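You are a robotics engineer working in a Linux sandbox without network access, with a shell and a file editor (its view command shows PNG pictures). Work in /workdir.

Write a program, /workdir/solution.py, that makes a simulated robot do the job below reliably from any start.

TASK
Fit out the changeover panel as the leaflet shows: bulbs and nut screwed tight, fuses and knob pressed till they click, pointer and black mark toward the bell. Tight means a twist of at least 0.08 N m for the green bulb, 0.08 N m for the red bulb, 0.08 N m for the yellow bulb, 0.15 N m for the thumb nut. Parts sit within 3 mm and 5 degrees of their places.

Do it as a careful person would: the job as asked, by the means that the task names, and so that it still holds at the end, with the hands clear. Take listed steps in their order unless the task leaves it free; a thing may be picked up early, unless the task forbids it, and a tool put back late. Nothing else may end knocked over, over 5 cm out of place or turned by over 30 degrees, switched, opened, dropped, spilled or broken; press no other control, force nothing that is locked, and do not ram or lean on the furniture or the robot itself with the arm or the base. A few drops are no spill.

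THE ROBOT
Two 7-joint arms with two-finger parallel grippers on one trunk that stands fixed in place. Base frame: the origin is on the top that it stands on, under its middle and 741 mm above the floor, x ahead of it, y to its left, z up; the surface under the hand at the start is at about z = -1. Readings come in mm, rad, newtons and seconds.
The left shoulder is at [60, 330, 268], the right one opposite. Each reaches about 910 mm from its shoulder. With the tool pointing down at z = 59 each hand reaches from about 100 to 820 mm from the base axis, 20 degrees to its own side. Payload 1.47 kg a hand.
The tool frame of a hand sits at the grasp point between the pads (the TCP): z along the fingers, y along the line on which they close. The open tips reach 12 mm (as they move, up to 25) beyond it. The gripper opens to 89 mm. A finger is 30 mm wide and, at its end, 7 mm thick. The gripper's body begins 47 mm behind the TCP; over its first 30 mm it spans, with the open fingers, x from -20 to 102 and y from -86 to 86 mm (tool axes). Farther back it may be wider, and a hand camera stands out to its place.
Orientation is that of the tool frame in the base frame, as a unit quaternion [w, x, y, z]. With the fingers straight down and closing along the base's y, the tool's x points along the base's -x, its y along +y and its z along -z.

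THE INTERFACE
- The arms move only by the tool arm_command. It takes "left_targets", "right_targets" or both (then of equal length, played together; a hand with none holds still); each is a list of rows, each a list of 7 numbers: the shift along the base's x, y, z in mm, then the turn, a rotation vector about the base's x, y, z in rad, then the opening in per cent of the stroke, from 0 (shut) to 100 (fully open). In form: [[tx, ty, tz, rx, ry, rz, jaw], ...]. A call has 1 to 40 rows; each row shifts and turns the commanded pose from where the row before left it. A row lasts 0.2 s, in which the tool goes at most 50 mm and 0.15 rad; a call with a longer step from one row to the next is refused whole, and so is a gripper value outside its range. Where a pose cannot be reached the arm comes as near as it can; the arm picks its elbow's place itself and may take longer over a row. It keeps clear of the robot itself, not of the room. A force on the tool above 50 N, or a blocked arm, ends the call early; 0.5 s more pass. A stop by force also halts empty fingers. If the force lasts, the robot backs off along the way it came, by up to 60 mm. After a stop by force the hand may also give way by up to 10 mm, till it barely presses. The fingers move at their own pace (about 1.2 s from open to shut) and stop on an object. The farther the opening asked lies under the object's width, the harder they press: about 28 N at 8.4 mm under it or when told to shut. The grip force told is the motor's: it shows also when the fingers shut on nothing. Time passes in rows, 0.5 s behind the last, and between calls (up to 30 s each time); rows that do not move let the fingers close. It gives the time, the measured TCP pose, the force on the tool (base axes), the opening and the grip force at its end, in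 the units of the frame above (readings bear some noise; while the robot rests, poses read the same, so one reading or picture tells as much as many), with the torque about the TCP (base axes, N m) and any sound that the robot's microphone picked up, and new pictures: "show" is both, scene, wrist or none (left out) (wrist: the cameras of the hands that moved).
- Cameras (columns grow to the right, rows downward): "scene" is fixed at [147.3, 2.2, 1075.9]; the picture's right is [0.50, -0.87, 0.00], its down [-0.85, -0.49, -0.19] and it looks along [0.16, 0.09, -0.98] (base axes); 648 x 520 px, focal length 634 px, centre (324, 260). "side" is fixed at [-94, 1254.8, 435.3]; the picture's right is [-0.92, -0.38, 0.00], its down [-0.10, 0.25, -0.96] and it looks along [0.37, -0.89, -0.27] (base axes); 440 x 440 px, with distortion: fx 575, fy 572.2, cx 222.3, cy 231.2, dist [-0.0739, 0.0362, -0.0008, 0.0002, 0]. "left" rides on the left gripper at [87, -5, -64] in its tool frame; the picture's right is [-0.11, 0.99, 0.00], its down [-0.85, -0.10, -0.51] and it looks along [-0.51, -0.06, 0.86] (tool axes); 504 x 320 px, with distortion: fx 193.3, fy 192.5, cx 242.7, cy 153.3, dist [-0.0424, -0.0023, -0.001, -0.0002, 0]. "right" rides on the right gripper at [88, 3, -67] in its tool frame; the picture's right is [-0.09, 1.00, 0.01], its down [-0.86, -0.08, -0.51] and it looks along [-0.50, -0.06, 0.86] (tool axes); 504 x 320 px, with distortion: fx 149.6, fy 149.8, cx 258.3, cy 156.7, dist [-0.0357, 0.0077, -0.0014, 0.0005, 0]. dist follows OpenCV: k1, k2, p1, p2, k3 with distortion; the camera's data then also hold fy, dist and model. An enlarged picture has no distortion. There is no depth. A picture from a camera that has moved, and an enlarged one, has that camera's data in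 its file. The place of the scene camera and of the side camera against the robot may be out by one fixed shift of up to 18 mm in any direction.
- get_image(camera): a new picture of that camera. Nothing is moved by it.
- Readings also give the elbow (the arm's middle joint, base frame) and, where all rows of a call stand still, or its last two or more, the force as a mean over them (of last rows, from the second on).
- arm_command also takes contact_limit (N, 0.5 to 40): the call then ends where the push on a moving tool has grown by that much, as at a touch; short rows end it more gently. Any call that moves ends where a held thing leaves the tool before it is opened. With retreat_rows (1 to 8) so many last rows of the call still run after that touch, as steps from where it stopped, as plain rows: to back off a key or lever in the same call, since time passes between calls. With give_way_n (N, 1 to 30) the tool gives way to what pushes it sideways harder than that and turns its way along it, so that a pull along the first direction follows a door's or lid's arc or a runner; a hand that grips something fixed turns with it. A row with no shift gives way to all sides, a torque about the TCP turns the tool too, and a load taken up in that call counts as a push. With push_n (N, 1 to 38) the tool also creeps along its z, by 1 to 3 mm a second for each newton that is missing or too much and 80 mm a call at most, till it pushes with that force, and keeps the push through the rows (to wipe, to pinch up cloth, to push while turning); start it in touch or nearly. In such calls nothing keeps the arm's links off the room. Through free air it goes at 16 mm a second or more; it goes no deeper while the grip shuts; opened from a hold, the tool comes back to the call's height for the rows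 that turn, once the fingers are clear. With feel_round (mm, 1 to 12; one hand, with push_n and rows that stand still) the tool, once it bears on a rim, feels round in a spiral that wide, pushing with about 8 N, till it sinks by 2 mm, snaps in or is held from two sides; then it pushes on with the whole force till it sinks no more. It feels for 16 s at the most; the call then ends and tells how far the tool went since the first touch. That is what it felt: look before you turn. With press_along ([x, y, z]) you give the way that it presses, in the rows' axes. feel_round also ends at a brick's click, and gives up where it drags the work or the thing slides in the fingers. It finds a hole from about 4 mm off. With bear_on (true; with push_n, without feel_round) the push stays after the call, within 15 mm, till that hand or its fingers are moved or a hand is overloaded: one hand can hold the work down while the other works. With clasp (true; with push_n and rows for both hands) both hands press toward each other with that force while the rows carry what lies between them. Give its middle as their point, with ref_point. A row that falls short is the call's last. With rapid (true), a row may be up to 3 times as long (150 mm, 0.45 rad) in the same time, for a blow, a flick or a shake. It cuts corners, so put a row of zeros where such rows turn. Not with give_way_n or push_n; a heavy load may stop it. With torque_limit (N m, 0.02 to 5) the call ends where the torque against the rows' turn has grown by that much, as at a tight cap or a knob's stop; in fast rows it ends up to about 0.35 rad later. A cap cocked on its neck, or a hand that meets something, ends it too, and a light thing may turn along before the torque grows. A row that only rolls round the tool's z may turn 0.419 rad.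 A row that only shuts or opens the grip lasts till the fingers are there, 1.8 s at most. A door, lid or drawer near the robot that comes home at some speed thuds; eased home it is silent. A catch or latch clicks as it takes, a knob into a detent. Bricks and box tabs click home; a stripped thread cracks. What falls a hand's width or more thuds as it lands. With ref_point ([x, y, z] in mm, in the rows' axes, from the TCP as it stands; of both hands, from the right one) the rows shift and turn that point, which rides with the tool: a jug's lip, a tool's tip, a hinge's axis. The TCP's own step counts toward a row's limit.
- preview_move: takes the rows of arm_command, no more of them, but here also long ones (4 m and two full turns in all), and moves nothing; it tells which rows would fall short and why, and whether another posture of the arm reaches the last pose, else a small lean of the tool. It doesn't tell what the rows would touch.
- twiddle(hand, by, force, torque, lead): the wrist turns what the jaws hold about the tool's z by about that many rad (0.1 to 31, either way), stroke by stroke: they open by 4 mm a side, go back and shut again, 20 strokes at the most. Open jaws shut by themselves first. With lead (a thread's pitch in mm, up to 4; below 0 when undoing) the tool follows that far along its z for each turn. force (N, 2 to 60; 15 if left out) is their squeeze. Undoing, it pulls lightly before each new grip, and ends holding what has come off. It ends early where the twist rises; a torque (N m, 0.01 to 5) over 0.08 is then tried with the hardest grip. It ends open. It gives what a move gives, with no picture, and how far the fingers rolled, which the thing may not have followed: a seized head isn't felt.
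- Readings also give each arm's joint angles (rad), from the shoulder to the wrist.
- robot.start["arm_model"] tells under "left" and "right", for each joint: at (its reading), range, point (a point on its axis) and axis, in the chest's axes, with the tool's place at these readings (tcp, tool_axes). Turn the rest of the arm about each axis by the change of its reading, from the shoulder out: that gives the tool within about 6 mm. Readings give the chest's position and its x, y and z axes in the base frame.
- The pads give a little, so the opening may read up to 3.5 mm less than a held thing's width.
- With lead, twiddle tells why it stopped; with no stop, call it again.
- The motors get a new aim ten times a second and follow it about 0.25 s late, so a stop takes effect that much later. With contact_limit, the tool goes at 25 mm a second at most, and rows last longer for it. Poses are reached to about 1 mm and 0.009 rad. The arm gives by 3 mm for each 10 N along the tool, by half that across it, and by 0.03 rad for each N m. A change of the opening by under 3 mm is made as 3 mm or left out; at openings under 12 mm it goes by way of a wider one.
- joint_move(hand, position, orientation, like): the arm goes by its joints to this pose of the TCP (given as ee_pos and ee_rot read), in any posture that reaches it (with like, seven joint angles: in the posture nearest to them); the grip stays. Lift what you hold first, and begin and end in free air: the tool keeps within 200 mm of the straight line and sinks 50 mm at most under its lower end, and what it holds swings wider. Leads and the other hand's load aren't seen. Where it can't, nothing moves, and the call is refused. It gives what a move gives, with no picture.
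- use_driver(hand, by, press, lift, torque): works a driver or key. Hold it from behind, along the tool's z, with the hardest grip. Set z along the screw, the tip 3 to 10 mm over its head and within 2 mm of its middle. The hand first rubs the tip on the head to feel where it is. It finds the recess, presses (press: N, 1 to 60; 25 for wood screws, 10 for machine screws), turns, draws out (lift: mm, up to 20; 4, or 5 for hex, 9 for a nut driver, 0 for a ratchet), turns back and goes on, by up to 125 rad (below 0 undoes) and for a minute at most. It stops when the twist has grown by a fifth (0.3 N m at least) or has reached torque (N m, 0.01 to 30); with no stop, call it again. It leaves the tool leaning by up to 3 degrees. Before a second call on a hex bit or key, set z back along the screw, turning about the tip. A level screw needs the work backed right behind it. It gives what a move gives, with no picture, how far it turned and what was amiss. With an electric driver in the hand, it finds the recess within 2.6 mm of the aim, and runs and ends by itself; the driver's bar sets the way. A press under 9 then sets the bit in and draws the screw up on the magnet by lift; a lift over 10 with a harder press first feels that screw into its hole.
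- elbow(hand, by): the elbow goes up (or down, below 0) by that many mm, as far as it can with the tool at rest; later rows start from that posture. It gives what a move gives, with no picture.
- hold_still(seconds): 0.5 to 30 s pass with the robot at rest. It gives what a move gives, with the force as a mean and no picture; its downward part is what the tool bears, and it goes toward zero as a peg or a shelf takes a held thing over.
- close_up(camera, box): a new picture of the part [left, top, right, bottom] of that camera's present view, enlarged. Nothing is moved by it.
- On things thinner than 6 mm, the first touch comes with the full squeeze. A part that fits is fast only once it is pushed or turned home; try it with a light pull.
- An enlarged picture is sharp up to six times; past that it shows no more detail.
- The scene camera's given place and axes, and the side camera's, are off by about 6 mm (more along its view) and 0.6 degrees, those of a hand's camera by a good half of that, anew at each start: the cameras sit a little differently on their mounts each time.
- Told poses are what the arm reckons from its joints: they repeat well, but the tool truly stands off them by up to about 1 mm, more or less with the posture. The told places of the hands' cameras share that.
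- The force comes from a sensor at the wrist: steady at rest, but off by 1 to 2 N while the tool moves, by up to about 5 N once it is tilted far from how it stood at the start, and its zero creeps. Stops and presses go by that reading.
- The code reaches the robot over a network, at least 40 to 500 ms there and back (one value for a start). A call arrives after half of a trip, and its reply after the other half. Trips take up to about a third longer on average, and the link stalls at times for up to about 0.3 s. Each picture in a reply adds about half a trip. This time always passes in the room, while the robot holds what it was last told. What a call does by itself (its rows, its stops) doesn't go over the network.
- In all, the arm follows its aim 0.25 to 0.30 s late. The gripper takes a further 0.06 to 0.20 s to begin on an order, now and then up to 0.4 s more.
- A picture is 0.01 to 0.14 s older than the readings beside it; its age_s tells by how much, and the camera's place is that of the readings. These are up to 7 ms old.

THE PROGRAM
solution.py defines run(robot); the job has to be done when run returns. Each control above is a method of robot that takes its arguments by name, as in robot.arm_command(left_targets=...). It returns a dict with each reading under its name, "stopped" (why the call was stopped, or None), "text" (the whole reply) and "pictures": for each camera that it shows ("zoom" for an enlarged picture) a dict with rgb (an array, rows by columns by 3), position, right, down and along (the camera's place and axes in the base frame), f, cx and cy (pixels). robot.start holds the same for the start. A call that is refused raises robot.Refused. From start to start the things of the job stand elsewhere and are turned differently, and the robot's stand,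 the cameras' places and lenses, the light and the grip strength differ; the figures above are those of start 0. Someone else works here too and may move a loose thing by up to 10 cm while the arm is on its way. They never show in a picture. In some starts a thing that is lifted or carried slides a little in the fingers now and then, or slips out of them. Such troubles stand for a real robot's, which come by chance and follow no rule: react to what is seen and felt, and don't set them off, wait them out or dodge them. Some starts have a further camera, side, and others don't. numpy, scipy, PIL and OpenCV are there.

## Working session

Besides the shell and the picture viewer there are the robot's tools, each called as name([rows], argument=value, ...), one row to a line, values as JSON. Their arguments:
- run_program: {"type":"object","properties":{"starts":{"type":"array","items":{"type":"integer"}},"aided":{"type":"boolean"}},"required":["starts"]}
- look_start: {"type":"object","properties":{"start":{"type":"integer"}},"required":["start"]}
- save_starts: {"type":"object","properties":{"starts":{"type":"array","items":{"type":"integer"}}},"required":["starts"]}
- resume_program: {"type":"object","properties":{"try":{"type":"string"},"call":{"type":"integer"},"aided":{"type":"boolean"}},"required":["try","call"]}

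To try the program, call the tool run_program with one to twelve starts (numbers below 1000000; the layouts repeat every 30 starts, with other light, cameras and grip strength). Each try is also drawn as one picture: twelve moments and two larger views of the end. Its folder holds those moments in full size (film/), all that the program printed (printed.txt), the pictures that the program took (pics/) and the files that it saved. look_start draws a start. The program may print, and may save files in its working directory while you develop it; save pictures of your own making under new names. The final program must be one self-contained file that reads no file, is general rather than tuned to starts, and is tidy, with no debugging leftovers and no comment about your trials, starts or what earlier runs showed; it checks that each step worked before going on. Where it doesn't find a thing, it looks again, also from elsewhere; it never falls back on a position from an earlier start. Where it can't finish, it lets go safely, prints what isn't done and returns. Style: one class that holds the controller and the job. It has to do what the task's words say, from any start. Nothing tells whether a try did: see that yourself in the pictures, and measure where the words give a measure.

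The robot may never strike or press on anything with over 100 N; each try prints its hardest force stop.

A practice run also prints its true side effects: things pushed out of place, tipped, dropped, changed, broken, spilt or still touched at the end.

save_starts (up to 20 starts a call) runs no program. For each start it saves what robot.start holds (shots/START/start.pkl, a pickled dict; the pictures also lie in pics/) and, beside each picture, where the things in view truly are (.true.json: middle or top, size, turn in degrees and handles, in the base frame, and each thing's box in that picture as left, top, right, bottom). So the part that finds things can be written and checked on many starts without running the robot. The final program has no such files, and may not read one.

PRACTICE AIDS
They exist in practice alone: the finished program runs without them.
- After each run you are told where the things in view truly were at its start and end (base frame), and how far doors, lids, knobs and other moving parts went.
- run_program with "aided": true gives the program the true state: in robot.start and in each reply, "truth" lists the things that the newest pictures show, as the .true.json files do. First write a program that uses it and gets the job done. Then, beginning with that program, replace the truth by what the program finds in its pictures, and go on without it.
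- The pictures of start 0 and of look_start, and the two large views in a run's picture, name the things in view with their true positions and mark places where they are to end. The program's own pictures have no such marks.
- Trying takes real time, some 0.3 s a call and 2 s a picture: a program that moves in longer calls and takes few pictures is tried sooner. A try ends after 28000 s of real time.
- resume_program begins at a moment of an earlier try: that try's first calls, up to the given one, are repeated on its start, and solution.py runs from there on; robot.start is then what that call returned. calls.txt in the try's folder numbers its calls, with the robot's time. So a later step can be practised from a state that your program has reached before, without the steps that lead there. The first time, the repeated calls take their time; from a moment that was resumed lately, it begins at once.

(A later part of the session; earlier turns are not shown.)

```bash
cd /workdir && cat src/a_head.py src/b_kit.py
```

```text
"""Fits out the changeover panel with two arms, in the order of its leaflet.

Lengths are in mm, angles in rad unless a name says degrees, and a pose is a 4 x 4 matrix.
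The functions model the kit, the cameras and the arms; the class Fitter does the job.
"""
import itertools
import re
from types import SimpleNamespace

import cv2
import numpy as np
from scipy import ndimage
from scipy.spatial import ConvexHull
from scipy.spatial.transform import Rotation

# ---------------------------------------------------------------- poses

X, Y, Z = np.eye(3)
DOWN = np.diag([-1.0, 1.0, -1.0, 1.0])


def shift(*offset):
    pose = np.eye(4)
    pose[:3, 3] = offset
    return pose


def spin(vector):
    pose = np.eye(4)
    pose[:3, :3] = cv2.Rodrigues(np.array(vector, float))[0]
    return pose


def turn(axis, degrees):
    return spin(axis * np.radians(degrees))


def inverse(pose):
    back = np.eye(4)
    back[:3, :3] = pose[:3, :3].T
    back[:3, 3] = -pose[:3, :3].T @ pose[:3, 3]
    return back


def apply(pose, points):
    return np.asarray(points, float) @ pose[:3, :3].T + pose[:3, 3]


def nudged(pose, step):
    """The pose shifted by step[:3] and turned about its own origin by step[3:], in outer axes."""
    moved = spin(step[3:6]) @ pose
    moved[:3, 3] = pose[:3, 3] + step[:3]
    return moved


def step_to(start, goal):
    """The step that nudges start into goal."""
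    rotation = Rotation.from_matrix(goal[:3, :3] @ start[:3, :3].T).as_rotvec()
    return np.r_[goal[:3, 3] - start[:3, 3], rotation]


def norm(vectors):
    return np.linalg.norm(vectors, axis=-1)


def heading(vector):
    return np.degrees(np.arctan2(vector[1], vector[0]))


def degrees_between(a, b):
    return np.degrees(np.arccos(np.clip(np.dot(a, b) / norm(a) / norm(b), -1, 1)))


def raised(pose, height):
    return shift(0, 0, height) @ pose


# ---------------------------------------------------------------- shapes

def box(width, length, bottom, top, x=0.0, y=0.0, rounding=0.0):
    """Corner points of a box, or of a flat rectangle where bottom and top agree."""
    half = np.array([width, length, top - bottom]) / 2
    signs = np.array(list(itertools.product((-1, 1), repeat=3)))
    bulges = np.array(list(itertools.product((0, 1), repeat=3))[1:], float)
    bulges *= rounding / norm(bulges)[:, None]
    points = (signs[:, None] * (half - rounding + bulges)).reshape(-1, 3)
    return (points if rounding else points[::len(bulges)]) + [x, y, (top + bottom) / 2]


def lathe(*profile, x=0.0, y=0.0, sides=32):
    """Points of a round body from its (radius, height) pairs; one pair makes a flat disc."""
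    angles = np.arange(sides) * 2 * np.pi / sides
    return np.vstack([np.c_[x + r * np.cos(angles), y + r * np.sin(angles), np.full(sides, z)]
                      for r, z in profile])


def hull_planes(points):
    """Rows [normal, offset] of a convex body's faces; a point inside gives values below zero."""
    return np.unique(ConvexHull(points).equations.round(3), axis=0)


def shape(solids, marks=(), hidden=()):
    """A model made of convex solids, flat marks on them, and solids that only hide things."""
    pieces = [*solids, *marks]
    ends = np.cumsum([len(piece) for piece in pieces])
    return SimpleNamespace(points=np.vstack(pieces), spans=list(zip([0, *ends], ends)),
                           solids=[*solids, *hidden],
                           hulls=[hull_planes(solid) for solid in (*solids, *hidden)])


# ---------------------------------------------------------------- the kit

# The panel's frame: origin under its middle, y from the fuses toward the lamps and the bell.
COLUMNS = {"green": -124.8, "red": -57.8, "yellow": 9.2}
BOARD_TOP, BASE_TOP, SOCKET_TOP, COVER_TOP, SHOULDER_TOP, STUD_TOP = 22, 42, 49, 52, 52, 65
BASE_Y, SOCKET_Y = -50, 70
SWITCH, POST = {"x": 108, "y": -50}, {"x": 108, "y": 64}


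def panel_shape():
    solids = [box(330, 220, 0, BOARD_TOP, rounding=2),
              box(46.4, 58.4, BOARD_TOP - 2, 48, rounding=1.5, **SWITCH),
              lathe((3, 48), (3, 63.6), (1.9, STUD_TOP), sides=16, **SWITCH),
              lathe((17, BOARD_TOP), (17, 40), **POST),
              lathe((7, 40), (7, SHOULDER_TOP), **POST),
              lathe((2.9, SHOULDER_TOP), (2.9, 63.6), (1.9, STUD_TOP), sides=16, **POST)]
    marks = [lathe((17, 40), **POST), lathe((7, SHOULDER_TOP), **POST)]
    marks += [lathe((3, 48.2), x=SWITCH["x"] + dx, y=SWITCH["y"] + dy, sides=16)
              for dx in (-14, 0, 14) for dy in (-20, 20)]
    for x in COLUMNS.values():
        socket = {"x": x, "y": SOCKET_Y}
        solids += [lathe((22, BOARD_TOP), (22, 26), (14.5, 31), **socket),
                   lathe((14, 31), (14, SOCKET_TOP), **socket),
                   box(32, 72, BOARD_TOP, BASE_TOP - 0.2, x, BASE_Y)]
        marks += [lathe((22, 26), **socket), lathe((14, SOCKET_TOP), **socket),
                  lathe((8, SOCKET_TOP), **socket),
                  box(32, 72, BASE_TOP - 0.2, BASE_TOP - 0.2, x, BASE_Y),
                  box(10.6, 44.4, BASE_TOP - 0.2, BASE_TOP - 0.2, x, BASE_Y)]
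        marks += [lathe((2.5, BASE_TOP + 0.2), x=x, y=BASE_Y + dy, sides=16) for dy in (-31, 31)]
    return shape(solids, marks)


LEAFLET_LEAN = shift(0, -76, 0) @ turn(X, 60)
# Each part's frame: origin under its middle and z up, as it sits on the panel.
SHAPES = {
    "panel": panel_shape(),
    "leaflet": shape([apply(LEAFLET_LEAN, box(420, 304, -2, 0, 0, 152))]),
    "tea glass": shape([lathe((30, 0), (52, 19))], [lathe((52, 19))], [lathe((25, 0), (25, 90))]),
    "tin": shape([lathe((37, 0), (37, 108))], [lathe((37, 108))]),
    "bulb block": shape([box(45, 200, 0, 24)],
                        [box(45, 200, 24, 24), *(lathe((7.4, 24), y=y) for y in (-68, 0, 68))]),
    "grooved block": shape([box(44, 210, 0, 19)], [box(16.5, 210, 19, 19, x) for x in (-13.75, 13.75)]),
    "fuse": shape([box(10, 44, 0, 12, rounding=1), box(22, 52, 12, 20, rounding=1.8),
                   box(16.2, 40, 20, 36, rounding=2.8)], [box(4, 26, 36.2, 36.2)]),
    "cover": shape([box(54, 66, 0, 30)],
                   [box(54, 66, 30, 30), lathe((4.4, 30)), box(7, 12, 30.2, 30.2, 0, 25.6),
                    *(box(7, 7, 30.2, 30.2, x, y) for x, y in ((22, 0), (-22, 0), (0, -25)))]),
    "knob": shape([lathe((15.1, 0), (15.1, 5)), box(12, 32, 4, 21.2, rounding=1.2)],
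                  [box(4.2, 14.2, 21.4, 21.4, 0, 8)]),
    "gong": shape([lathe((28.1, 0), (28, 10), (25.8, 14), (18, 17.3), (10, 19.2), (3.2, 20), sides=48)],
                  [lathe((3.2, 20))]),
    "nut": shape([lathe((11.4, 0), (11.4, 14))], [lathe((11.4, 14)), lathe((3.1, 14)), lathe((3.1, 0))]),
    "bulb": shape([lathe((5.9, 0), (6.9, 1), (6.9, 15.2)), lathe((11, 15.2), (14.1, 23.4)),
                   lathe((14.1, 23.4), (14.1, 53), (13.6, 56), (10.8, 59.5), (5.6, 60.7))]),
}

# Points of each part and the colour that shows there; a bulb's glass has the bulb's own colour.
TINTS = {
    "fuse": {"yellow": [(0, -12, 4), (0, 12, 4)], "pale": [(0, -10, 30), (0, 10, 30), (0, 23, 16), (0, -23, 16)]},
    "cover": {"red": [(0, -25, 30)], "green": [(-22, 0, 30)], "yellow": [(22, 0, 30)]},
    "knob": {"pale": [(0, 5, 21.3), (0, 11, 21.3)], "dark": [(0, -5, 21), (0, -11, 21)]},
    "gong": {},
    "nut": {"yellow": [(7, 0, 13), (-7, 0, 13), (0, 7, 13), (0, -7, 13)]},
    "bulb": {None: [(0, 0, 36), (0, 0, 44), (0, 0, 52)]},
}
ON_SIDE = turn(Y, -90)


def lying(kind, attitude, yaws):
    """Poses of a thing that rests on the origin in an attitude, turned by each of yaws degrees."""
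    points = apply(attitude, SHAPES[kind].points)
    low, high = points.min(0), points.max(0)
    return [turn(Z, yaw) @ shift(*-(low + high)[:2] / 2, -low[2]) @ attitude for yaw in yaws]


def stances(kind):
    """The poses in which a thing may lie on the table."""
    yaws = [0] if kind in ("gong", "nut", "tin", "tea glass") else range(0, 180, 3) if "block" in kind else range(0, 360, 10)
    return lying(kind, ON_SIDE if kind in ("fuse", "bulb") else np.eye(4), yaws)


def middle_of(kind, pose):
    points = SHAPES[kind].points
    return apply(pose, (points.min(0) + points.max(0)) / 2)



def seat(kind, x, y, z, yaws, rim, rest=0.0, colour=None, clicks=False, lead=None, torque=None):
    """A part's place on the panel, with each pose in which it fits there.

    Off its hole the part stops rim mm too high; in its hole it rests that high till it is fastened.
    """
    return SimpleNamespace(kind=kind, colour=colour, name=" ".join(filter(None, (colour, kind))),
                           poses=np.array([shift(x, y, z) @ turn(Z, yaw) for yaw in yaws]),
                           rim=rim, rest=rest, clicks=clicks, lead=lead, torque=torque)


ANY_WAY = range(0, 360, 15)
SEATS = [*(seat("fuse", x, BASE_Y, 30, (0, 180), rim=12, rest=3, clicks=True) for x in COLUMNS.values()),
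         seat("cover", **SWITCH, z=BOARD_TOP, yaws=[0], rim=26),
         seat("knob", **SWITCH, z=52.8, yaws=[0], rim=12, rest=1.5, clicks=True),
         seat("gong", **POST, z=35, yaws=ANY_WAY, rim=13),
         seat("nut", **POST, z=55, yaws=ANY_WAY, rim=10, rest=5.3, lead=1.0, torque=0.22),
         *(seat("bulb", x, SOCKET_Y, 33.5, ANY_WAY, rim=15.5, rest=7, colour=colour, lead=2.8, torque=0.12)
           for colour, x in COLUMNS.items())]


def grip(frames, width, face, avoid=None, cost=0.0):
    """A way to pinch a part along the y of each frame: pads on the face and off what is wider.

    Both are given as (half width, bottom, top) in the frame's x and z.
    """
    def spread(half, bottom, top):
        return np.array([(x, 0, z) for x in np.linspace(-half, half, 7) for z in np.linspace(bottom, top, 7)])

    return SimpleNamespace(frames=frames, width=width, face=spread(*face), avoid=avoid and spread(*avoid),
                           cost=cost)


def endwise(length):
    return [shift(0, 0, length / 2) @ turn(X, way) for way in (90, -90)]


ALONG, ACROSS, AROUND = ([turn(Z, yaw) for yaw in yaws] for yaws in ((0, 180), (90, 270), ANY_WAY))
GRIPS = {
    "fuse": [grip(ALONG, 40, (7, 25, 35), (11, 0, 20)), grip(ALONG, 52, (10, 13, 19)),
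             grip(ACROSS, 16, (10, 23, 35), (26, 0, 20)), grip(endwise(36), 36, (4, -10, 10), cost=0.5)],
    "cover": [grip(ALONG, 66, (10, 13, 29)), grip(ACROSS, 54, (10, 13, 29))],
    "knob": [grip(ACROSS, 12, (10, 9, 20), (15, 0, 5)), grip(ALONG, 32, (5, 6, 20), cost=2)],
    "gong": [grip(AROUND, 56, (0, 4, 10))],
    "nut": [grip(AROUND, 22.5, (0, 4, 14))],
    "bulb": [grip(AROUND, 28, (0, 28, 50)), grip(endwise(61), 61, (3, -3, 3), cost=1)],
}
```

```bash
cd /workdir && cat src/c_vision.py src/d_arm.py
```

```text
# ---------------------------------------------------------------- fitting shapes to pictures

def camera_pose(picture):
    pose = shift(*picture["position"])
    u, _, vt = np.linalg.svd(np.array([picture["right"], picture["down"], picture["along"]]).T)
    pose[:3, :3] = u @ vt
    return pose


def make_view(picture, pose, screens=()):
    """An enlarged picture with its camera's pose and the convex solids (camera frame) in its way."""
    rgb = np.asarray(picture["rgb"], np.float32)
    tone = cv2.GaussianBlur(np.log(rgb + 30), (0, 0), 0.8)
    return SimpleNamespace(rgb=rgb, tone=tone, pose=pose, f=picture["f"],
                           centre=np.array([picture["cx"], picture["cy"]]) - 0.5,
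                           size=np.array(rgb.shape[1::-1]),
                           screens=[hull_planes(screen) for screen in screens])


def project(view, points):
    """Pixels of points that are given in the camera's frame."""
    return view.centre + view.f * points[..., :2] / np.maximum(points[..., 2:], 5.0)


def pixels_of(view, points):
    return project(view, apply(inverse(view.pose), points))


def in_picture(view, pixels, margin=3):
    return ((pixels > margin) & (pixels < view.size - 1 - margin)).all(-1)


def sample(image, pixels):
    grid = np.asarray(pixels, np.float32).reshape(len(pixels), -1, 2)
    values = cv2.remap(image, grid, None, cv2.INTER_LINEAR, borderMode=cv2.BORDER_REPLICATE)
    return values.reshape(pixels.shape[:-1] + image.shape[2:])


def behind(hulls, eye, points, skin):
    """Which points a convex solid, shrunk by skin, hides from the eye."""
    hidden = np.zeros(len(points), bool)
    for planes in hulls:
        near = planes[:, :3] @ eye + planes[:, 3] + skin
        far = points @ planes[:, :3].T + planes[:, 3] + skin
        open_to_doubt = np.flatnonzero(~((near > 0) & (far > 0)).any(1))
        far = far[open_to_doubt]
        crossing = near / (near - far + 1e-12)
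        enter = np.where(near > 0, crossing, 0).max(1)
        leave = np.where(far > 0, crossing, 1).min(1)
        hidden[open_to_doubt[enter < leave]] = True
    return hidden


def outline(model, placed, view, spacing=4.0):
    """Samples along the visible edges of a model that is placed in the camera's frame."""
    seen = apply(placed, model.points)
    pixels = project(view, seen)
    firsts, seconds, shares, pieces = [], [], [], []
    for piece, (low, high) in enumerate(model.spans):
        ring = low + cv2.convexHull(pixels[low:high].astype(np.float32), returnPoints=False)[:, 0]
        after = np.roll(ring, -1)
        lengths = np.minimum(norm(pixels[after] - pixels[ring]), 1500.0) + 1e-9
        run = np.cumsum(lengths)
        count = max(8, int(run[-1] / spacing))
        stations = (np.arange(count) + 0.5) * run[-1] / count
        side = np.searchsorted(run, stations)
        firsts.append(ring[side])
        seconds.append(after[side])
        shares.append(1 - (run[side] - stations) / lengths[side])
        pieces.append(np.full(count, piece))
    first, second, share, piece = map(np.concatenate, (firsts, seconds, shares, pieces))
    points = seen[first] + share[:, None] * (seen[second] - seen[first])
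    keep = in_picture(view, project(view, points)) & (np.minimum(seen[first, 2], seen[second, 2]) > 5)
    back = inverse(placed)
    keep[keep] = ~behind(model.hulls, back[:3, 3], apply(back, points[keep]), 0.15)
    keep[keep] = ~behind(view.screens, np.zeros(3), points[keep], 0.0)
    along = (pixels[second] - pixels[first])[keep]
    normals = np.c_[along[:, 1], -along[:, 0]] / (norm(along)[:, None] + 1e-9)
    return SimpleNamespace(first=first[keep], second=second[keep], share=share[keep, None],
                           piece=piece[keep], normals=normals, pixels=project(view, points[keep]),
                           scale=view.f / points[keep, 2])


def nearest_edges(view, edges, reach):
    """For each sample, the offset (pixels) and strength (0 to 1) of the best edge across it."""
    reach = np.maximum(reach * edges.scale, 1.5)[:, None]
    half = int(min(reach.max(), 40)) + 2
    offsets = np.arange(-half, half + 0.1, 0.5)
    tangents = edges.normals[:, ::-1] * [1, -1]
    line = edges.pixels[:, None] + offsets[:, None] * edges.normals[:, None]
    tone = sum(sample(view.tone, line + k * tangents[:, None]) for k in (-1.5, 0, 1.5)) / 3
    slope = norm(tone[:, 2:] - tone[:, :-2])
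    before, here, after = slope[:, :-2], slope[:, 1:-1], slope[:, 2:]
    offsets = offsets[2:-2]
    strength = np.clip(here - 0.015, 0, None) / (here + 0.08) * ((here >= before) & (here > after))
    merit = strength * np.exp(-0.5 * (offsets / reach) ** 2) * (np.abs(offsets) <= reach + 0.5)
    best = np.arange(len(merit)), merit.argmax(1)
    bend = np.minimum(before[best] - 2 * here[best] + after[best], -1e-9)
    fine = np.clip(0.25 * (before[best] - after[best]) / bend, -0.25, 0.25)
    return offsets[best[1]] + fine, strength[best] * (merit[best] > 0)


def adjust(sightings, spread, reaches, spacing=4.0):
    """Finds the unknowns that lay model edges on picture edges.

    sightings(unknowns) lists (model, its pose in the camera's frame, view); the unknowns start
    at zero and are believed within spread. Edges are sought as far (mm) as each of reaches in
    turn. Gives the unknowns and, for each sighting, how well it matches, from 0 to 1.
    """
    spread = np.asarray(spread, float)
    free = np.flatnonzero(spread)
    unknowns = np.zeros(len(spread))

    def misses(values, targets):
        found = []
        for (model, placed, view), (edges, goal, _) in zip(sightings(values), targets):
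            points = model.points[edges.first] * (1 - edges.share) + model.points[edges.second] * edges.share
            found.append((project(view, apply(placed, points)) * edges.normals).sum(1) - goal)
        return found

    for reach in reaches:
        targets = []
        for model, placed, view in sightings(unknowns):
            edges = outline(model, placed, view, spacing)
            offset, strength = nearest_edges(view, edges, reach) if len(edges.pixels) else np.zeros((2, 0))
            targets.append((edges, (edges.pixels * edges.normals).sum(1) + offset, strength))
        miss = np.concatenate(misses(unknowns, targets))
        strength = np.concatenate([target[2] for target in targets])
        width = np.maximum(0.3 * reach * np.concatenate([target[0].scale for target in targets]), 0.5)
        slopes = np.array([np.concatenate(misses(unknowns + 1e-3 * spread * (np.arange(len(spread)) == k),
                                                 targets)) - miss for k in free]).T / 1e-3
        step = np.zeros(len(free))
        for _ in range(5):
            weight = 0.2 * strength / width ** 2 / (1 + ((miss + slopes @ step) / width / 2) ** 2) ** 2
            step = -np.linalg.solve(slopes.T * weight @ slopes + np.eye(len(free)),
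                                    slopes.T @ (weight * miss) + unknowns[free] / spread[free])
        unknowns[free] += step * spread[free]
    matches = [np.sum(np.minimum(2 * strength, 1) * np.exp(-0.5 * (miss / np.maximum(0.3 * edges.scale, 1.2)) ** 2))
               / max(len(miss), 25) for miss, (edges, _, strength) in zip(misses(unknowns, targets), targets)]
    return unknowns, matches


def fit_pose(model, pose, views, spread, reaches, axes=np.eye(4)):
    """Refines a pose, free by spread along and about the given axes. Also gives the match."""
    middle = shift(*(model.points.min(0) + model.points.max(0)) / 2)
    start, back = inverse(axes) @ pose @ middle, inverse(middle)

    def posed(step):
        return axes @ nudged(start, step) @ back

    step, matches = adjust(lambda step: [(model, inverse(view.pose) @ posed(step), view) for view in views],
                           spread, reaches, spacing=3.0)
    return posed(step), float(np.mean(matches))


def plan_view(view, spot, extent, grain):
    """The view turned straight down and cut to a square around spot, grain mm to the pixel.

    Its field holds the edges' doubled directions, each of a length up to 1.
    """
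    pose = shift(*view.pose[:3, 3]) @ DOWN
    local = apply(inverse(pose), spot)
    half = int(extent / grain)
    plan = SimpleNamespace(pose=pose, f=local[2] / grain, centre=half - local[:2] / grain,
                           size=np.array([2 * half + 1] * 2), screens=[])
    steps = (np.arange(4 * half + 2) - 0.5) * grain / 2 - half * grain
    pixels = pixels_of(view, spot + np.stack(np.broadcast_arrays(-steps, steps[:, None], 0), -1))
    coarseness = view.f / norm(local) * grain / 4
    tone = sample(cv2.GaussianBlur(view.tone, (0, 0), coarseness) if coarseness > 0.8 else view.tone, pixels)
    dx, dy = (cv2.Sobel(tone, -1, *order) / 4 for order in ((1, 0), (0, 1)))
    power = (dx * dx + dy * dy).sum(2)
    field = np.dstack([(dx * dx - dy * dy).sum(2), 2 * (dx * dy).sum(2)])
    field *= (in_picture(view, pixels) / (power + 0.015))[..., None]
    plan.field = cv2.resize(cv2.GaussianBlur(field, (0, 0), 1.0), tuple(plan.size),
                            interpolation=cv2.INTER_AREA)
    return plan


def search(model, stances, view, spot, radius, grain=1.5, count=1):
    """The likeliest (score, pose) of a model within radius of spot, lying in one of the stances."""
    points = apply(stances[0], model.points)
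    height = (points[:, 2].min() + points[:, 2].max()) / 2
    middle = np.array(spot, float) + height * Z
    lean = norm((middle - view.pose[:3, 3])[:2]) / max(view.pose[2, 3] - middle[2], 1)
    size = 1.15 * norm(points[:, :2]).max() + min(lean, 3) * np.ptp(points[:, 2]) / 2 + 5 * grain
    plan = plan_view(view, middle, radius + size, grain)
    room = int(radius / grain)
    scores = []
    for stance in stances:
        edges = outline(model, inverse(plan.pose) @ shift(*spot) @ stance, plan, spacing=1.0)
        doubled = (edges.normals[:, 0] + 1j * edges.normals[:, 1]) ** 2 / max(len(edges.pixels), 1)
        stencil = np.zeros((*(plan.size - 2 * room), 2), np.float32)
        column, row = np.clip(np.rint(edges.pixels).astype(int) - room, 0, len(stencil) - 1).T
        np.add.at(stencil, (row, column), np.c_[doubled.real, doubled.imag])
        scores.append(cv2.matchTemplate(plan.field, stencil, cv2.TM_CCORR))
    scores = np.array(scores)
    best = scores.max(0)
    peaks = np.argwhere(best == ndimage.maximum_filter(best, 15))
    peaks = peaks[np.argsort(-best[tuple(peaks.T)])[:count]]
    return [(best[row, column], shift(*(spot + grain * np.array([room - column, row - room, 0])))
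             @ stances[scores[:, row, column].argmax()]) for row, column in peaks]


def tint_of(rgb):
    """The name of a colour that is given as a multiple of the table's."""
    red, green, blue = rgb
    if red > 1.7 * green and red > 1.5 * blue:
        return "red"
    if green > 1.3 * red and green > 1.1 * blue:
        return "green"
    if min(red, green) > 1.3 * blue:
        return "yellow"
    return "pale" if rgb.mean() > 1.1 else "dark"


def tint_match(kind, colour, pose, view, grey):
    """The share of a part's visible colour points that have their colour in the view."""
    placed = inverse(view.pose) @ pose
    eye, agreed = inverse(placed)[:3, 3], []
    for tint, points in TINTS.get(kind, {}).items():
        for point in np.array(points, float):
            others = [planes for planes in SHAPES[kind].hulls if (planes @ [*point, 1]).max() > 0]
            seen = apply(placed, point[None])
            pixel = project(view, seen)
            if in_picture(view, pixel) & ~behind(others, eye, point[None], 0) & ~behind(view.screens, 0 * X, seen, 0):
                agreed.append(tint_of((sample(view.rgb, pixel)[0] + 4) / (grey + 4)) == (tint or colour))
    return np.mean(agreed) if agreed else 1.0


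def table_grey(view, spot):
    """The table's colour around a spot on it: the median of the duller pixels there."""
    ring = np.vstack([lathe((radius, 0)) for radius in (35, 45, 60, 80)]) + spot
    pixels = np.clip(pixels_of(view, ring), 0, view.size - 1)
    colours = sample(view.rgb, pixels)
    dull = (np.ptp(colours, axis=1) < 0.3 * colours.max(1)) & (colours.mean(1) > 45) & (colours.mean(1) < 165)
    return np.median(colours[dull if dull.any() else slice(None)], axis=0)


def detect(kind, view, spot, radius, count=3):
    """What looks like the thing, lying within radius of spot: each with pose, colour and worth."""
    found = []
    grain = 2.5 if "block" in kind else 1.5
    lean = 0.15 if kind == "fuse" else 0.01
    for score, pose in search(SHAPES[kind], stances(kind), view, spot, radius, grain, count):
        if score < 0.22:
            break
        middle = shift(*middle_of(kind, pose))
        grey = table_grey(view, np.r_[middle[:2, 3], spot[2]])
        for half_turn in (0, 180) if kind in ("cover", "knob") else (0,):
            start = middle @ turn(Z, half_turn) @ inverse(middle) @ pose
            fitted, match = fit_pose(SHAPES[kind], start, [view], [3, 3, 0.5, lean, lean, 0.15], (3, 2, 1.5, 1, 1))
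            for colour in COLUMNS if kind == "bulb" else (None,):
                worth = match + score + tint_match(kind, colour, fitted, view, grey) - 1
                found.append(SimpleNamespace(kind=kind, colour=colour, pose=fitted, worth=worth, seat=None))
    return sorted(found, key=lambda thing: -thing.worth)


# ---------------------------------------------------------------- arms and hands

STROKE = 88.8
# Balls that fill the right arm's links, which the left arm mirrors:
# (joints before the link, x, y, z from the shoulder at zero angles, radius).
LINK_BALLS = np.array([
    (0, 0, 0, -230, 50), (0, 0, 0, -175, 48), (0, 0, 0, -120, 48), (1, 0, 0, -60, 50),
    (1, 0, 0, 0, 52), (1, 0, 40, 0, 50),
    (2, 0, 80, 0, 50), (2, 0, 80, 55, 45), (2, 0, 50, 110, 48), (2, 0, 0, 135, 48), (2, 0, 0, 185, 46),
    (3, 15, 0, 240, 48), (3, 52, 0, 293, 50), (3, 52, -35, 293, 46),
    (4, 52, -75, 293, 44), (4, 20, -80, 330, 40), (4, -20, -65, 370, 46), (4, -25, 0, 385, 48),
    (4, -25, 0, 435, 44),
    (5, -25, -5, 485, 46), (5, -25, -50, 530, 38), (5, -25, -68, 585, 36), (5, -25, -62, 635, 42),
    (6, -25, -15, 635, 44), (6, -25, 30, 635, 44), (6, -63, 0, 635, 44), (6, -101, 0, 625, 46),
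    (6, -101, 0, 665, 44), (6, -101, 0, 710, 44)], float)


def tip_reach(opening):
    """How far the fingertips stand beyond the TCP; their links swing them forward as they shut."""
    return np.sqrt(55.0 ** 2 - (35.5 - (STROKE - opening) / 2) ** 2) - 30.0


def make_arm(model, chest):
    """An arm's joint axes and tool pose at zero angles, in the base frame."""
    tool = shift(*model["tcp"])
    tool[:3, :3] = Rotation.from_matrix(np.transpose(model["tool_axes"])).as_matrix()
    axes = np.array(model["axis"]) @ chest[:3, :3].T
    arm = SimpleNamespace(axes=axes / norm(axes)[:, None], points=apply(chest, model["point"]),
                          tool=chest @ tool, limits=np.array(model["range"]).T)
    links = link_poses(arm, -np.array([model["at"]]))[0]
    arm.axes = np.einsum("kij,kj->ki", links[:7, :3, :3], arm.axes)
    arm.points = np.array([apply(link, point) for link, point in zip(links, arm.points)])
    arm.tool = links[7] @ arm.tool
    arm.shoulder = arm.points[1]
    arm.side = np.sign(arm.shoulder[1])
    arm.balls = arm.shoulder + LINK_BALLS[:, 1:4] * [1, -arm.side, 1]
    return arm


def link_poses(arm, angles):
    """For each row of joint angles, how each of the eight links has moved from zero angles."""
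    poses = np.tile(np.eye(4), (len(angles), 8, 1, 1))
    for joint, (axis, point) in enumerate(zip(arm.axes, arm.points)):
        cross = np.cross(np.eye(3), axis)
        angle = angles[:, joint, None, None]
        move = poses[:, 0].copy()
        move[:, :3, :3] += np.sin(angle) * cross + (1 - np.cos(angle)) * (cross @ cross)
        move[:, :3, 3] = point - move[:, :3, :3] @ point
        poses[:, joint + 1] = poses[:, joint] @ move
    return poses


def tool_poses(arm, angles):
    return link_poses(arm, np.atleast_2d(angles))[:, 7] @ arm.tool


def link_centres(arm, angles):
    links = link_poses(arm, np.atleast_2d(angles))[:, LINK_BALLS[:, 0].astype(int)]
    return np.einsum("nbij,bj->nbi", links[..., :3, :3], arm.balls) + links[..., :3, 3]


def solve_joints(arm, goals, seeds, rounds=30):
    """Joint angles near the seeds that put the tool at the goal poses, and which of them do."""
    angles = np.array(seeds, float)
    ease = np.array([1, 1, 0.3, 1, 1, 1, 1])
    for _ in range(rounds):
        links = link_poses(arm, angles)
        tool = links[:, 7] @ arm.tool
        twist = Rotation.from_matrix(goals[:, :3, :3] @ tool[:, :3, :3].transpose(0, 2, 1)).as_rotvec()
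        error = np.c_[(goals[:, :3, 3] - tool[:, :3, 3]) / 300, twist]
        axes = np.einsum("nkij,kj->nki", links[:, :7, :3, :3], arm.axes)
        pivots = np.einsum("nkij,kj->nki", links[:, :7, :3, :3], arm.points) + links[:, :7, :3, 3]
        rates = np.concatenate([np.cross(axes, tool[:, None, :3, 3] - pivots) / 300, axes], 2)
        eased = rates * ease[:, None]
        step = (eased @ np.linalg.solve(rates.transpose(0, 2, 1) @ eased + 0.002 * np.eye(6),
                                        error[..., None]))[..., 0]
        angles += step * np.minimum(1, 0.4 / (np.abs(step).max(1, keepdims=True) + 1e-9))
        angles[:, :6] = np.clip(angles[:, :6], arm.limits[0, :6] + 0.08, arm.limits[1, :6] - 0.08)
    angles[:, 6] = (angles[:, 6] + np.pi) % (2 * np.pi) - np.pi
    return angles, (norm(error) < 0.002) & (np.abs(angles[:, 6]) < arm.limits[1, 6] - 0.15)


def seed_joints(arm, goals, swing):
    """Postures to start solving from: toward the wrist's goal, the elbow swung outward."""
    wrist = goals[:, :3, 3] - 247 * goals[:, :3, 2] - arm.shoulder
    seeds = np.tile([0, 0, -swing, 2.3, 0, 1.0, 0], (len(goals), 1))
    seeds[:, 0] = -arm.side * np.arctan2(wrist[:, 1], wrist[:, 0]) + swing
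    seeds[:, 1] = (norm(wrist[:, :2]) - 480) / 280
    return seeds


def hand_balls(opening):
    """Balls (x, y, z, radius in the tool frame) that fill a hand; all but the fingers' are generous."""
    tip, gap = tip_reach(opening), opening / 2
    finger = [(x, gap + y, tip, 0) for x in (-15, 15) for y in (0, 6)]
    finger += [(x, gap + 3.5, tip - z, 3.5) for x in (-11.5, -4, 4, 11.5) for z in (3.5, 10)]
    finger += [(x, gap + 5.5, tip - z, 6) for x in (-9, 0, 9) for z in (18, 28)]
    finger += [(x, gap + 10, tip - 43, 11) for x in (-6, 6)]
    finger += [(0, gap + 22, tip - 57, 17), (0, gap + 28, tip - 74, 19)]
    side = np.array(finger + [(0, 30, -66, 25), (0, 22, -95, 34), (0, 14, -130, 43), (-52, 12, -110, 28)])
    middle = [(0, 0, -66, 24), (0, 0, -170, 50), (96, 0, -74, 25), (70, 0, -97, 15), (50, 0, -115, 15)]
    return np.vstack([side, side * [1, -1, 1, 1], middle])


def hand_screens(opening):
    """Convex solids (tool frame) of a hand that its own camera cannot see through."""
    tip, gap = tip_reach(opening), opening / 2
    pad = box(32, 8, tip - 40, tip + 1, 0, gap + 4.6)
    link = np.vstack([box(20, 12, tip - 10, tip - 10, 0, gap + 7), box(34, 24, tip - 40, tip - 40, 0, gap + 13),
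                      box(36, gap + 32, tip - 80, tip - 62, 0, gap / 2 + 28)])
    return [pad, pad * [1, -1, 1], link, link * [1, -1, 1], box(50, 108, -150, -44)]


def pinches(way, attitude):
    """Tool poses of one attitude that pinch a grip's face, in the grip's frame, and the cost of each."""
    face = way.face @ attitude[:3, :3]
    aside, deep = (grid.reshape(-1, 1) for grid in np.mgrid[-12:12.1:1.5, 4:34:1.0])
    across, tip = face[:, 0].mean() + aside, face[:, 2].min() + deep

    def inside(points):
        return np.minimum(15 - np.abs(points[:, 0] - across), tip - points[:, 2])

    firmness = np.clip(inside(face) / 4, 0, 1).mean(1)
    usable = (firmness > 0.05) & (tip[:, 0] < face[:, 2].max() + 8)
    if way.avoid is not None:
        usable &= inside(way.avoid @ attitude[:3, :3]).max(1) < -1.2
    poses = np.tile(attitude, (len(tip), 1, 1))
    poses[:, :3, 3] = apply(attitude, np.c_[across, 0 * tip, tip - tip_reach(way.width)])
    return poses[usable], way.cost + 0.01 * np.abs(aside[usable, 0]) - 0.6 * np.log(firmness[usable])


# ---------------------------------------------------------------- obstacles

def obstacle(pose, points):
    """The upright box around points, or the cylinder where they are a round body."""
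    low, high = points.min(0), points.max(0)
    half = (high - low) / 2
    is_round = norm((points - low - half)[:, :2]).max() < 1.01 * half[:2].min()
    return inverse(pose @ shift(*(low + half))), half, is_round


def gaps(obstacles, points, far=150):
    """Distance from each point to the nearest obstacle, up to far; below zero inside one."""
    nearest = np.full(points.shape[:-1], float(far))
    flat = points.reshape(-1, 3)
    middle = flat.mean(0)
    extent = norm(flat - middle).max()
    for into, half, is_round in obstacles:
        if norm(np.maximum(np.abs(apply(into, middle)) - half, 0)) > extent + far:
            continue
        local = apply(into, points)
        over = np.abs(local) - half
        if is_round:
            over[..., 0], over[..., 1] = norm(local[..., :2]) - half[0], -1e3
        nearest = np.minimum(nearest, norm(np.maximum(over, 0)) + np.minimum(over.max(-1), 0))
    return nearest


def carried(poses, points):
    """The points (rows) as each of the poses places them."""
    return np.einsum("nij,bj->nbi", poses[:, :3, :3], points[:, :3]) + poses[:, None, :3, 3]


TRUNK = [obstacle(np.eye(4), lathe((53, 0), (53, 80))),
         obstacle(np.eye(4), box(194, 60, 75, 110, -12)),
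         obstacle(shift(0, 0, 100) @ turn(Y, -14), box(60, 50, 0, 660)),
         obstacle(np.eye(4), box(170, 200, 700, 870, -120)),
         *(obstacle(shift(60, y, 0), foot) for y in (-330, 330)
           for foot in (box(172, 172, -15, 8), lathe((65, 0), (65, 22))))]
```

```bash
cd /workdir && cat src/e_motion.py src/f_look.py
```

```text
# ---------------------------------------------------------------- the controller and the job

HANDS = ("left", "right")
PARKED = np.array([-1.35, -0.35, 0.0, 2.25, 0.0, 1.25, -1.5])
HOVER = 70.0
FINE = (4, 3, 2, 1.5, 1, 0.7)


def cost_of(choice):
    return choice.cost


class Fitter:
    """Drives both arms, keeps track of where things lie, and fits the parts one after another."""

    def __init__(self, robot):
        self.robot = robot
        self.state = robot.start
        self.table = 0.0
        self.fixtures = {}
        self.parts = []
        self.held = dict.fromkeys(HANDS)
        self.last_seen = self.unsearched = self.in_shadow = None
        self.jaws = {hand: self.width(hand) for hand in HANDS}
        chest = shift(*self.state["chest position"])
        self.arms = {hand: make_arm(self.state["arm_model"][hand], chest) for hand in HANDS}
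        self.lenses = {name: self.state["pictures"].get(name) or robot.get_image(camera=name)["pictures"][name]
                       for name in (*HANDS, "scene")}
        self.mounts = {name: inverse(self.carrier(name)) @ camera_pose(lens)
                       for name, lens in self.lenses.items()}

    # ------------------------------------------------------------ readings

    def tool(self, hand):
        pose = shift(*self.state[hand + "_ee_pos"])
        pose[:3, :3] = Rotation.from_quat(np.roll(self.state[hand + "_ee_rot"], -1)).as_matrix()
        return pose

    def carrier(self, camera):
        return self.tool(camera) if camera in HANDS else np.eye(4)

    def joints(self, hand):
        return np.array(self.state[hand + "_joint angles"])

    def width(self, hand):
        return self.state[hand + "_grip_width"]

    def force(self, hand):
        return np.array(self.state[hand + "_force"])

    def heard(self, sounds):
        return bool(re.search("heard:.*(" + sounds + ")", self.state["text"]))

    # ------------------------------------------------------------ clearances and postures

    def obstacles(self, ignore=()):
        """All that stands on the table, but for the parts in the hands and those to ignore."""
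        ignore = [id(part) for part in (*ignore, *self.held.values())]
        things = [(part.kind, part.pose) for part in self.parts if id(part) not in ignore]
        things += [(kind, pose) for kind, pose in self.fixtures.items() if kind != "leaflet"]
        return [obstacle(pose, solid) for kind, pose in things for solid in SHAPES[kind].solids] + self.tall()

    def tall(self):
        """The trunk, the leaflet and the wall behind it."""
        leaflet = self.fixtures.get("leaflet")
        if leaflet is None:
            return [*TRUNK, obstacle(np.eye(4), box(400, 1000, 0, 270, 790))]
        return [*TRUNK, obstacle(leaflet @ LEAFLET_LEAN, box(432, 316, -80, 4, 0, 152)),
                obstacle(leaflet, box(3000, 400, 0, 2000, 0, 320))]

    def hand_room(self, poses, opening, obstacles, load=None):
        """How far the hand, with the load's balls, stays from table and obstacles at each pose."""
        balls = hand_balls(opening) if load is None else np.vstack([hand_balls(opening), load])
        centres = carried(poses, balls)
        return (np.minimum(gaps(obstacles, centres), centres[..., 2] - self.table) - balls[:, 3]).min(1)

    def arm_balls(self, hand, angles, opening):
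        """Centres, radii and link numbers of the larger balls of an arm and its hand."""
        balls = hand_balls(opening)
        balls = balls[balls[:, 3] > 5]
        centres = np.concatenate([link_centres(self.arms[hand], angles),
                                  carried(tool_poses(self.arms[hand], angles), balls)], 1)
        return centres, np.r_[LINK_BALLS[:, 4], balls[:, 3]], np.r_[LINK_BALLS[:, 0], [7] * len(balls)]

    def arm_room(self, hand, angles, opening, other_angles=PARKED):
        """How far the arm stays from the room, from itself and from the other arm in each posture."""
        centres, radii, links = self.arm_balls(hand, angles, opening)
        other = self.arm_balls(HANDS[hand == "left"], other_angles, STROKE)[0]

        def apart(mine, theirs, their_centres):
            spans = norm(centres[:, mine, None] - their_centres[:, None, theirs])
            return (spans - radii[mine, None] - radii[theirs]).min((1, 2))

        swung = (links > 1) & (links < 7)
        free = np.minimum(gaps(self.tall(), centres[:, swung]), centres[:, swung, 2] - self.table - 65)
        return np.min([(free - radii[swung]).min(1) - 5, apart(links > 4, links < 3, centres),
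                       apart(links == 7, (links > 2) & (links < 6), centres) + 10,
                       apart(links > 2, radii > 20, other) - 10], 0)

    def postures(self, hand, poses, opening, lift=0.0):
        """For each pose, the best posture lift above it from which it is reached, and its cost."""
        arm, swings = self.arms[hand], (0.0, 0.8, -0.8)
        goals = np.concatenate([poses] * len(swings))
        low, fits = solve_joints(arm, goals, np.vstack([seed_joints(arm, poses, swing) for swing in swings]))
        high, also = solve_joints(arm, raised(goals, lift), low, rounds=8)
        fits &= also & (np.abs(high - low).max(1) < 0.8)
        cost = np.full(len(goals), np.inf)
        if fits.any():
            room = np.minimum(self.arm_room(hand, low[fits], opening), self.arm_room(hand, high[fits], opening))
            slack = np.minimum(low[fits] - arm.limits[0], arm.limits[1] - low[fits])
            cost[fits] = (np.where(room > 0, np.exp(-room / 20), np.inf) + np.exp(-slack / 0.2).sum(1)
                          + 0.1 * (low[fits][:, [2, 4]] ** 2).sum(1) + 0.5 * np.exp(-(low[fits, 5] / 0.3) ** 2))
        best = cost.reshape(len(swings), -1).argmin(0) * len(poses) + np.arange(len(poses))
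        return high[best], cost[best]

    def load_balls(self, hand):
        part = self.held[hand]
        if part is None:
            return None
        points = SHAPES[part.kind].points
        points = apply(part.in_hand, points[::max(1, len(points) // 40) | 1])
        return np.c_[points, np.full(len(points), 2.0)]

    def route(self, hand, goal):
        """Postures to pass through, the goal last, so that the arm touches nothing on its way."""
        arm, start, opening = self.arms[hand], self.joints(hand), self.width(hand)
        obstacles = [*self.obstacles(), obstacle(shift(0, 0, self.table), box(3000, 3000, -50, 30))]
        load, other = self.load_balls(hand), self.joints(HANDS[hand == "left"])

        def rooms(angles):
            return np.c_[self.hand_room(tool_poses(arm, angles), opening, obstacles, load),
                         self.arm_room(hand, angles, opening, other)]

        needed = np.minimum(rooms(np.array([start, goal])).min(0) - 3, [20, 8])

        def is_free(a, b):
            return (rooms(np.linspace(a, b, 3 + int(np.abs(b - a).max() / 0.04))) > needed).all()

        if is_free(start, goal):
            return [goal]
        middles = np.array([start + share * (goal - start) for share in (0.5, 0.25, 0.75)])
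        ways = [[via] for height in (50, 110, 180)
                for via in solve_joints(arm, raised(tool_poses(arm, middles), height), middles, rounds=8)[0]]
        ends = np.array([start, goal])
        ways += [list(solve_joints(arm, raised(tool_poses(arm, ends), height), ends, rounds=8)[0])
                 for height in (80, 160, 240)]
        scatter = np.random.default_rng(0).normal(size=(300, 7)) * np.linspace(0.15, 0.9, 300)[:, None]
        detours = np.clip(middles[0] + scatter, arm.limits[0] + 0.1, arm.limits[1] - 0.1)
        ways += [[via] for via in detours[(rooms(detours) > needed + 10).all(1)]]
        for way in ways:
            if all(is_free(a, b) for a, b in zip([start, *way], [*way, goal])):
                return [*way, goal]
        raise RuntimeError("no free way for the " + hand + " arm")

    # ------------------------------------------------------------ moving

    def rows(self, hand, steps, **options):
        jaw = min(100.0, 100 * self.jaws[hand] / STROKE)
        targets = [[*map(float, step), jaw] for step in steps]
        self.state = self.robot.arm_command(**{hand + "_targets": targets}, **options)

    def set_jaws(self, hand, opening):
        self.jaws[hand] = max(0.0, float(opening))
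        self.rows(hand, np.zeros((2, 6)))

    def glide(self, hand, goal, pace=25.0, **options):
        """Moves the tool straight to a pose at up to pace mm a row; says whether nothing stopped it."""
        step = step_to(self.tool(hand), goal)
        count = int(min(39, max(norm(step[:3]) / pace, norm(step[3:]) / 0.1) + 1))
        self.rows(hand, [step / count] * count + [0 * step], **options)
        return not self.state["stopped"]

    def trim(self, hand, goal, point):
        """Takes out what is left of a move's error at a point of the tool frame."""
        for _ in range(3):
            miss = apply(goal, point) - apply(self.tool(hand), point)
            if norm(miss * [1, 1, 0.5]) < 0.2:
                break
            self.rows(hand, [np.r_[miss, 0, 0, 0], np.zeros(6)])

    def park(self):
        for hand in HANDS:
            self.travel(hand, PARKED)

    def hover(self, hand, pose):
        """Brings the tool over a pose, in a posture from which it can go straight down to it."""
        postures, costs = self.postures(hand, pose[None], STROKE, HOVER)
        if costs[0] == np.inf:
            raise RuntimeError("the " + hand + " arm does not reach there")
        self.travel(hand, postures[0])

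    def travel(self, hand, goal):
        """Goes by the joints to a posture, after the other arm has made way."""
        if goal is not PARKED:
            self.travel(HANDS[hand == "left"], PARKED)
        if np.abs(self.joints(hand) - goal).max() < (0.2 if goal is PARKED else 0.002):
            return
        for posture in self.route(hand, goal):
            pose = tool_poses(self.arms[hand], posture)[0]
            quaternion = np.roll(Rotation.from_matrix(pose[:3, :3]).as_quat(), 1)
            self.state = self.robot.joint_move(hand=hand, position=pose[:3, 3].tolist(),
                                               orientation=quaternion.tolist(), like=posture.tolist())
            if self.state["stopped"]:
                raise RuntimeError("the " + hand + " arm was stopped: " + self.state["stopped"])

    # ------------------------------------------------------------ looking

    def camera(self, name):
        return self.carrier(name) @ self.mounts[name]

    def screens(self, camera):
        solids = hand_screens(self.width(camera)) if camera in HANDS else []
        return [apply(inverse(self.mounts[camera]), solid) for solid in solids]

    def look(self, camera, points, margin=10.0):
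        """An enlarged view that takes in the points and margin mm around them."""
        lens, pose = self.lenses[camera], self.camera(camera)
        size = np.array(lens["rgb"].shape[1::-1])
        local = apply(inverse(pose), np.atleast_2d(points))
        depth = np.maximum(local[:, 2:], 20.0)
        pixels = [lens["cx"], lens["cy"]] + lens["f"] * local[:, :2] / depth
        low, high = (pixels - margin * lens["f"] / depth).min(0), (pixels + margin * lens["f"] / depth).max(0)
        half = size / 2 * np.clip(((high - low) / size).max(), 1 / 6, 1)
        middle = np.clip((low + high) / 2, half, size - half)
        frame = np.rint(np.r_[middle - half, middle + half]).astype(int).tolist()
        picture = self.robot.close_up(camera=camera, box=frame)["pictures"]["zoom"]
        return make_view(picture, pose, self.screens(camera))

    def overview(self, camera):
        """A camera's whole view in fine detail, blended from nine enlarged pictures."""
        lens, zoom = self.lenses[camera], 2.6
        size = np.array(lens["rgb"].shape[1::-1])
        whole = {"f": zoom * lens["f"], "cx": zoom * lens["cx"], "cy": zoom * lens["cy"]}
        total = 0
        for corner in itertools.product((0, 0.5, 1), repeat=2):
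            low = np.array(corner) * size * (1 - 1 / zoom)
            frame = np.rint(np.r_[low, low + size / zoom]).astype(int).tolist()
            tile = self.robot.close_up(camera=camera, box=frame)["pictures"]["zoom"]
            scale = whole["f"] / tile["f"]
            offset = [whole[key] - 0.5 - scale * (tile[key] - 0.5) for key in ("cx", "cy")]
            fade = np.outer(*(np.bartlett(count + 2)[1:-1] for count in tile["rgb"].shape[:2]))
            layers = np.dstack([tile["rgb"] * fade[..., None], fade]).astype(np.float32)
            total = total + cv2.warpAffine(layers, np.c_[scale * np.eye(2), offset],
                                           tuple((zoom * size).astype(int)))
        whole["rgb"] = total[..., :3] / (total[..., 3:] + 1e-9)
        return make_view(whole, self.camera(camera), self.screens(camera))

    def viewpoints(self, hand, target, distance, tilts):
        """Tool poses from which the hand's camera faces the target, with their postures and costs."""
        mount = self.mounts[hand]
        aim = shift(*-(mount[:3, 3] + distance * mount[:3, 2]))
        poses = np.array([shift(*target) @ turn(Z, yaw) @ turn(Y, tilt) @ DOWN @ aim
                          for tilt in tilts for yaw in range(0, 360, 20)])
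        postures, costs = self.postures(hand, poses, STROKE)
        return poses, postures, np.where(self.hand_room(poses, STROKE, self.obstacles()) > 30, costs, np.inf)

    def find_panel(self, view):
        """Seeks the panel all over the table's middle; gives its pose, or None."""
        spot = np.array([340, -40, self.table])
        for _, pose in search(SHAPES["panel"], lying("panel", np.eye(4), range(0, 360, 3)), view, spot, 380, 4, 3):
            pose, match = fit_pose(SHAPES["panel"], pose, [view], [20, 20, 25, 0.012, 0.012, 0.1],
                                   (12, 8, 6, 4, 3, 2, 1.5, 1))
            if match > 0.62:
                return pose
        return None

    def find_leaflet(self, view):
        poses = lying("leaflet", np.eye(4), range(-130, -49, 3))
        found = [hit for x in (580, 680) for y in range(-400, 401, 100)
                 for hit in search(SHAPES["leaflet"], poses, view, np.array([x, y, self.table]), 70, 5)]
        score, pose = max(found, key=lambda hit: hit[0])
        pose, match = fit_pose(SHAPES["leaflet"], pose, [view], [20, 20, 0, 0, 0, 0.1], (15, 10, 6, 4))
        LOG("leaflet", score, match, pose[:3, 3], heading(pose[:, 0]))
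        if score > 0.2:
            self.fixtures["leaflet"] = pose

    def calibrate(self, scene):
        """Finds the panel, the table's height and how the three cameras truly sit, from views of the panel."""
        model, seen = SHAPES["panel"], self.fixtures["panel"]
        shots = []
        for hand in HANDS:
            target = middle_of("panel", self.fixtures["panel"])
            poses, postures, costs = self.viewpoints(hand, target, 270, (-5, 35))
            novelty = np.full(len(poses), 1.6)
            for _ in range(4):
                choice = np.argmax(3 * novelty - costs - 0.1 * norm(postures - self.joints(hand)))
                novelty = np.minimum(novelty, [norm(step_to(pose, poses[choice])[3:]) for pose in poses])
                self.travel(hand, postures[choice])
                view = self.look(hand, target, 105)
                panel, match = fit_pose(model, self.fixtures["panel"], [view], [20, 20, 20, 0.01, 0.01, 0.03],
                                        (16, 16, 12, 12, 8, 6, 4, 3, 2, 1.5, 1))
                LOG("calib", hand, match, panel[:3, 3], costs[choice])
                if match > 0.6:
                    self.fixtures["panel"] = panel
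                    shots.append((hand, self.tool(hand), view))
        if any(sum(shot[0] == hand for shot in shots) < 2 for hand in HANDS):
            raise RuntimeError("the hands' cameras do not find the panel")
        panel = self.fixtures["panel"]
        panel = shift(*panel[:3, 3]) @ turn(Z, heading(panel[:, 0]))

        def unpack(steps):
            steps = steps.reshape(-1, 6)
            mounts = {hand: nudged(self.mounts[hand], step) for hand, step in zip(HANDS, steps[1:])}
            return nudged(panel, steps[0]), mounts, steps[3:]

        def sightings(steps):
            pose, mounts, play = unpack(steps)
            return [(model, inverse(nudged(tool, step) @ mounts[hand]) @ pose, view)
                    for (hand, tool, view), step in zip(shots, play)]

        spread = [8, 8, 8, 0, 0, 0.02] + ([4] * 3 + [0.008] * 3) * 2 + ([0.3] * 3 + [0.001] * 3) * len(shots)
        steps, matches = adjust(sightings, spread, (8, 6, 4, 3, 2, 1.5, 1, 1, 0.7))
        LOG("calibrated", steps.reshape(-1, 6) * [1, 1, 1, 1e3, 1e3, 1e3], np.array(matches))
        self.fixtures["panel"], mounts, _ = unpack(steps)
        self.table = self.fixtures["panel"][2, 3]
        self.mounts.update(mounts, scene=self.fixtures["panel"] @ inverse(seen) @ scene.pose)
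        scene.pose = self.mounts["scene"]
```

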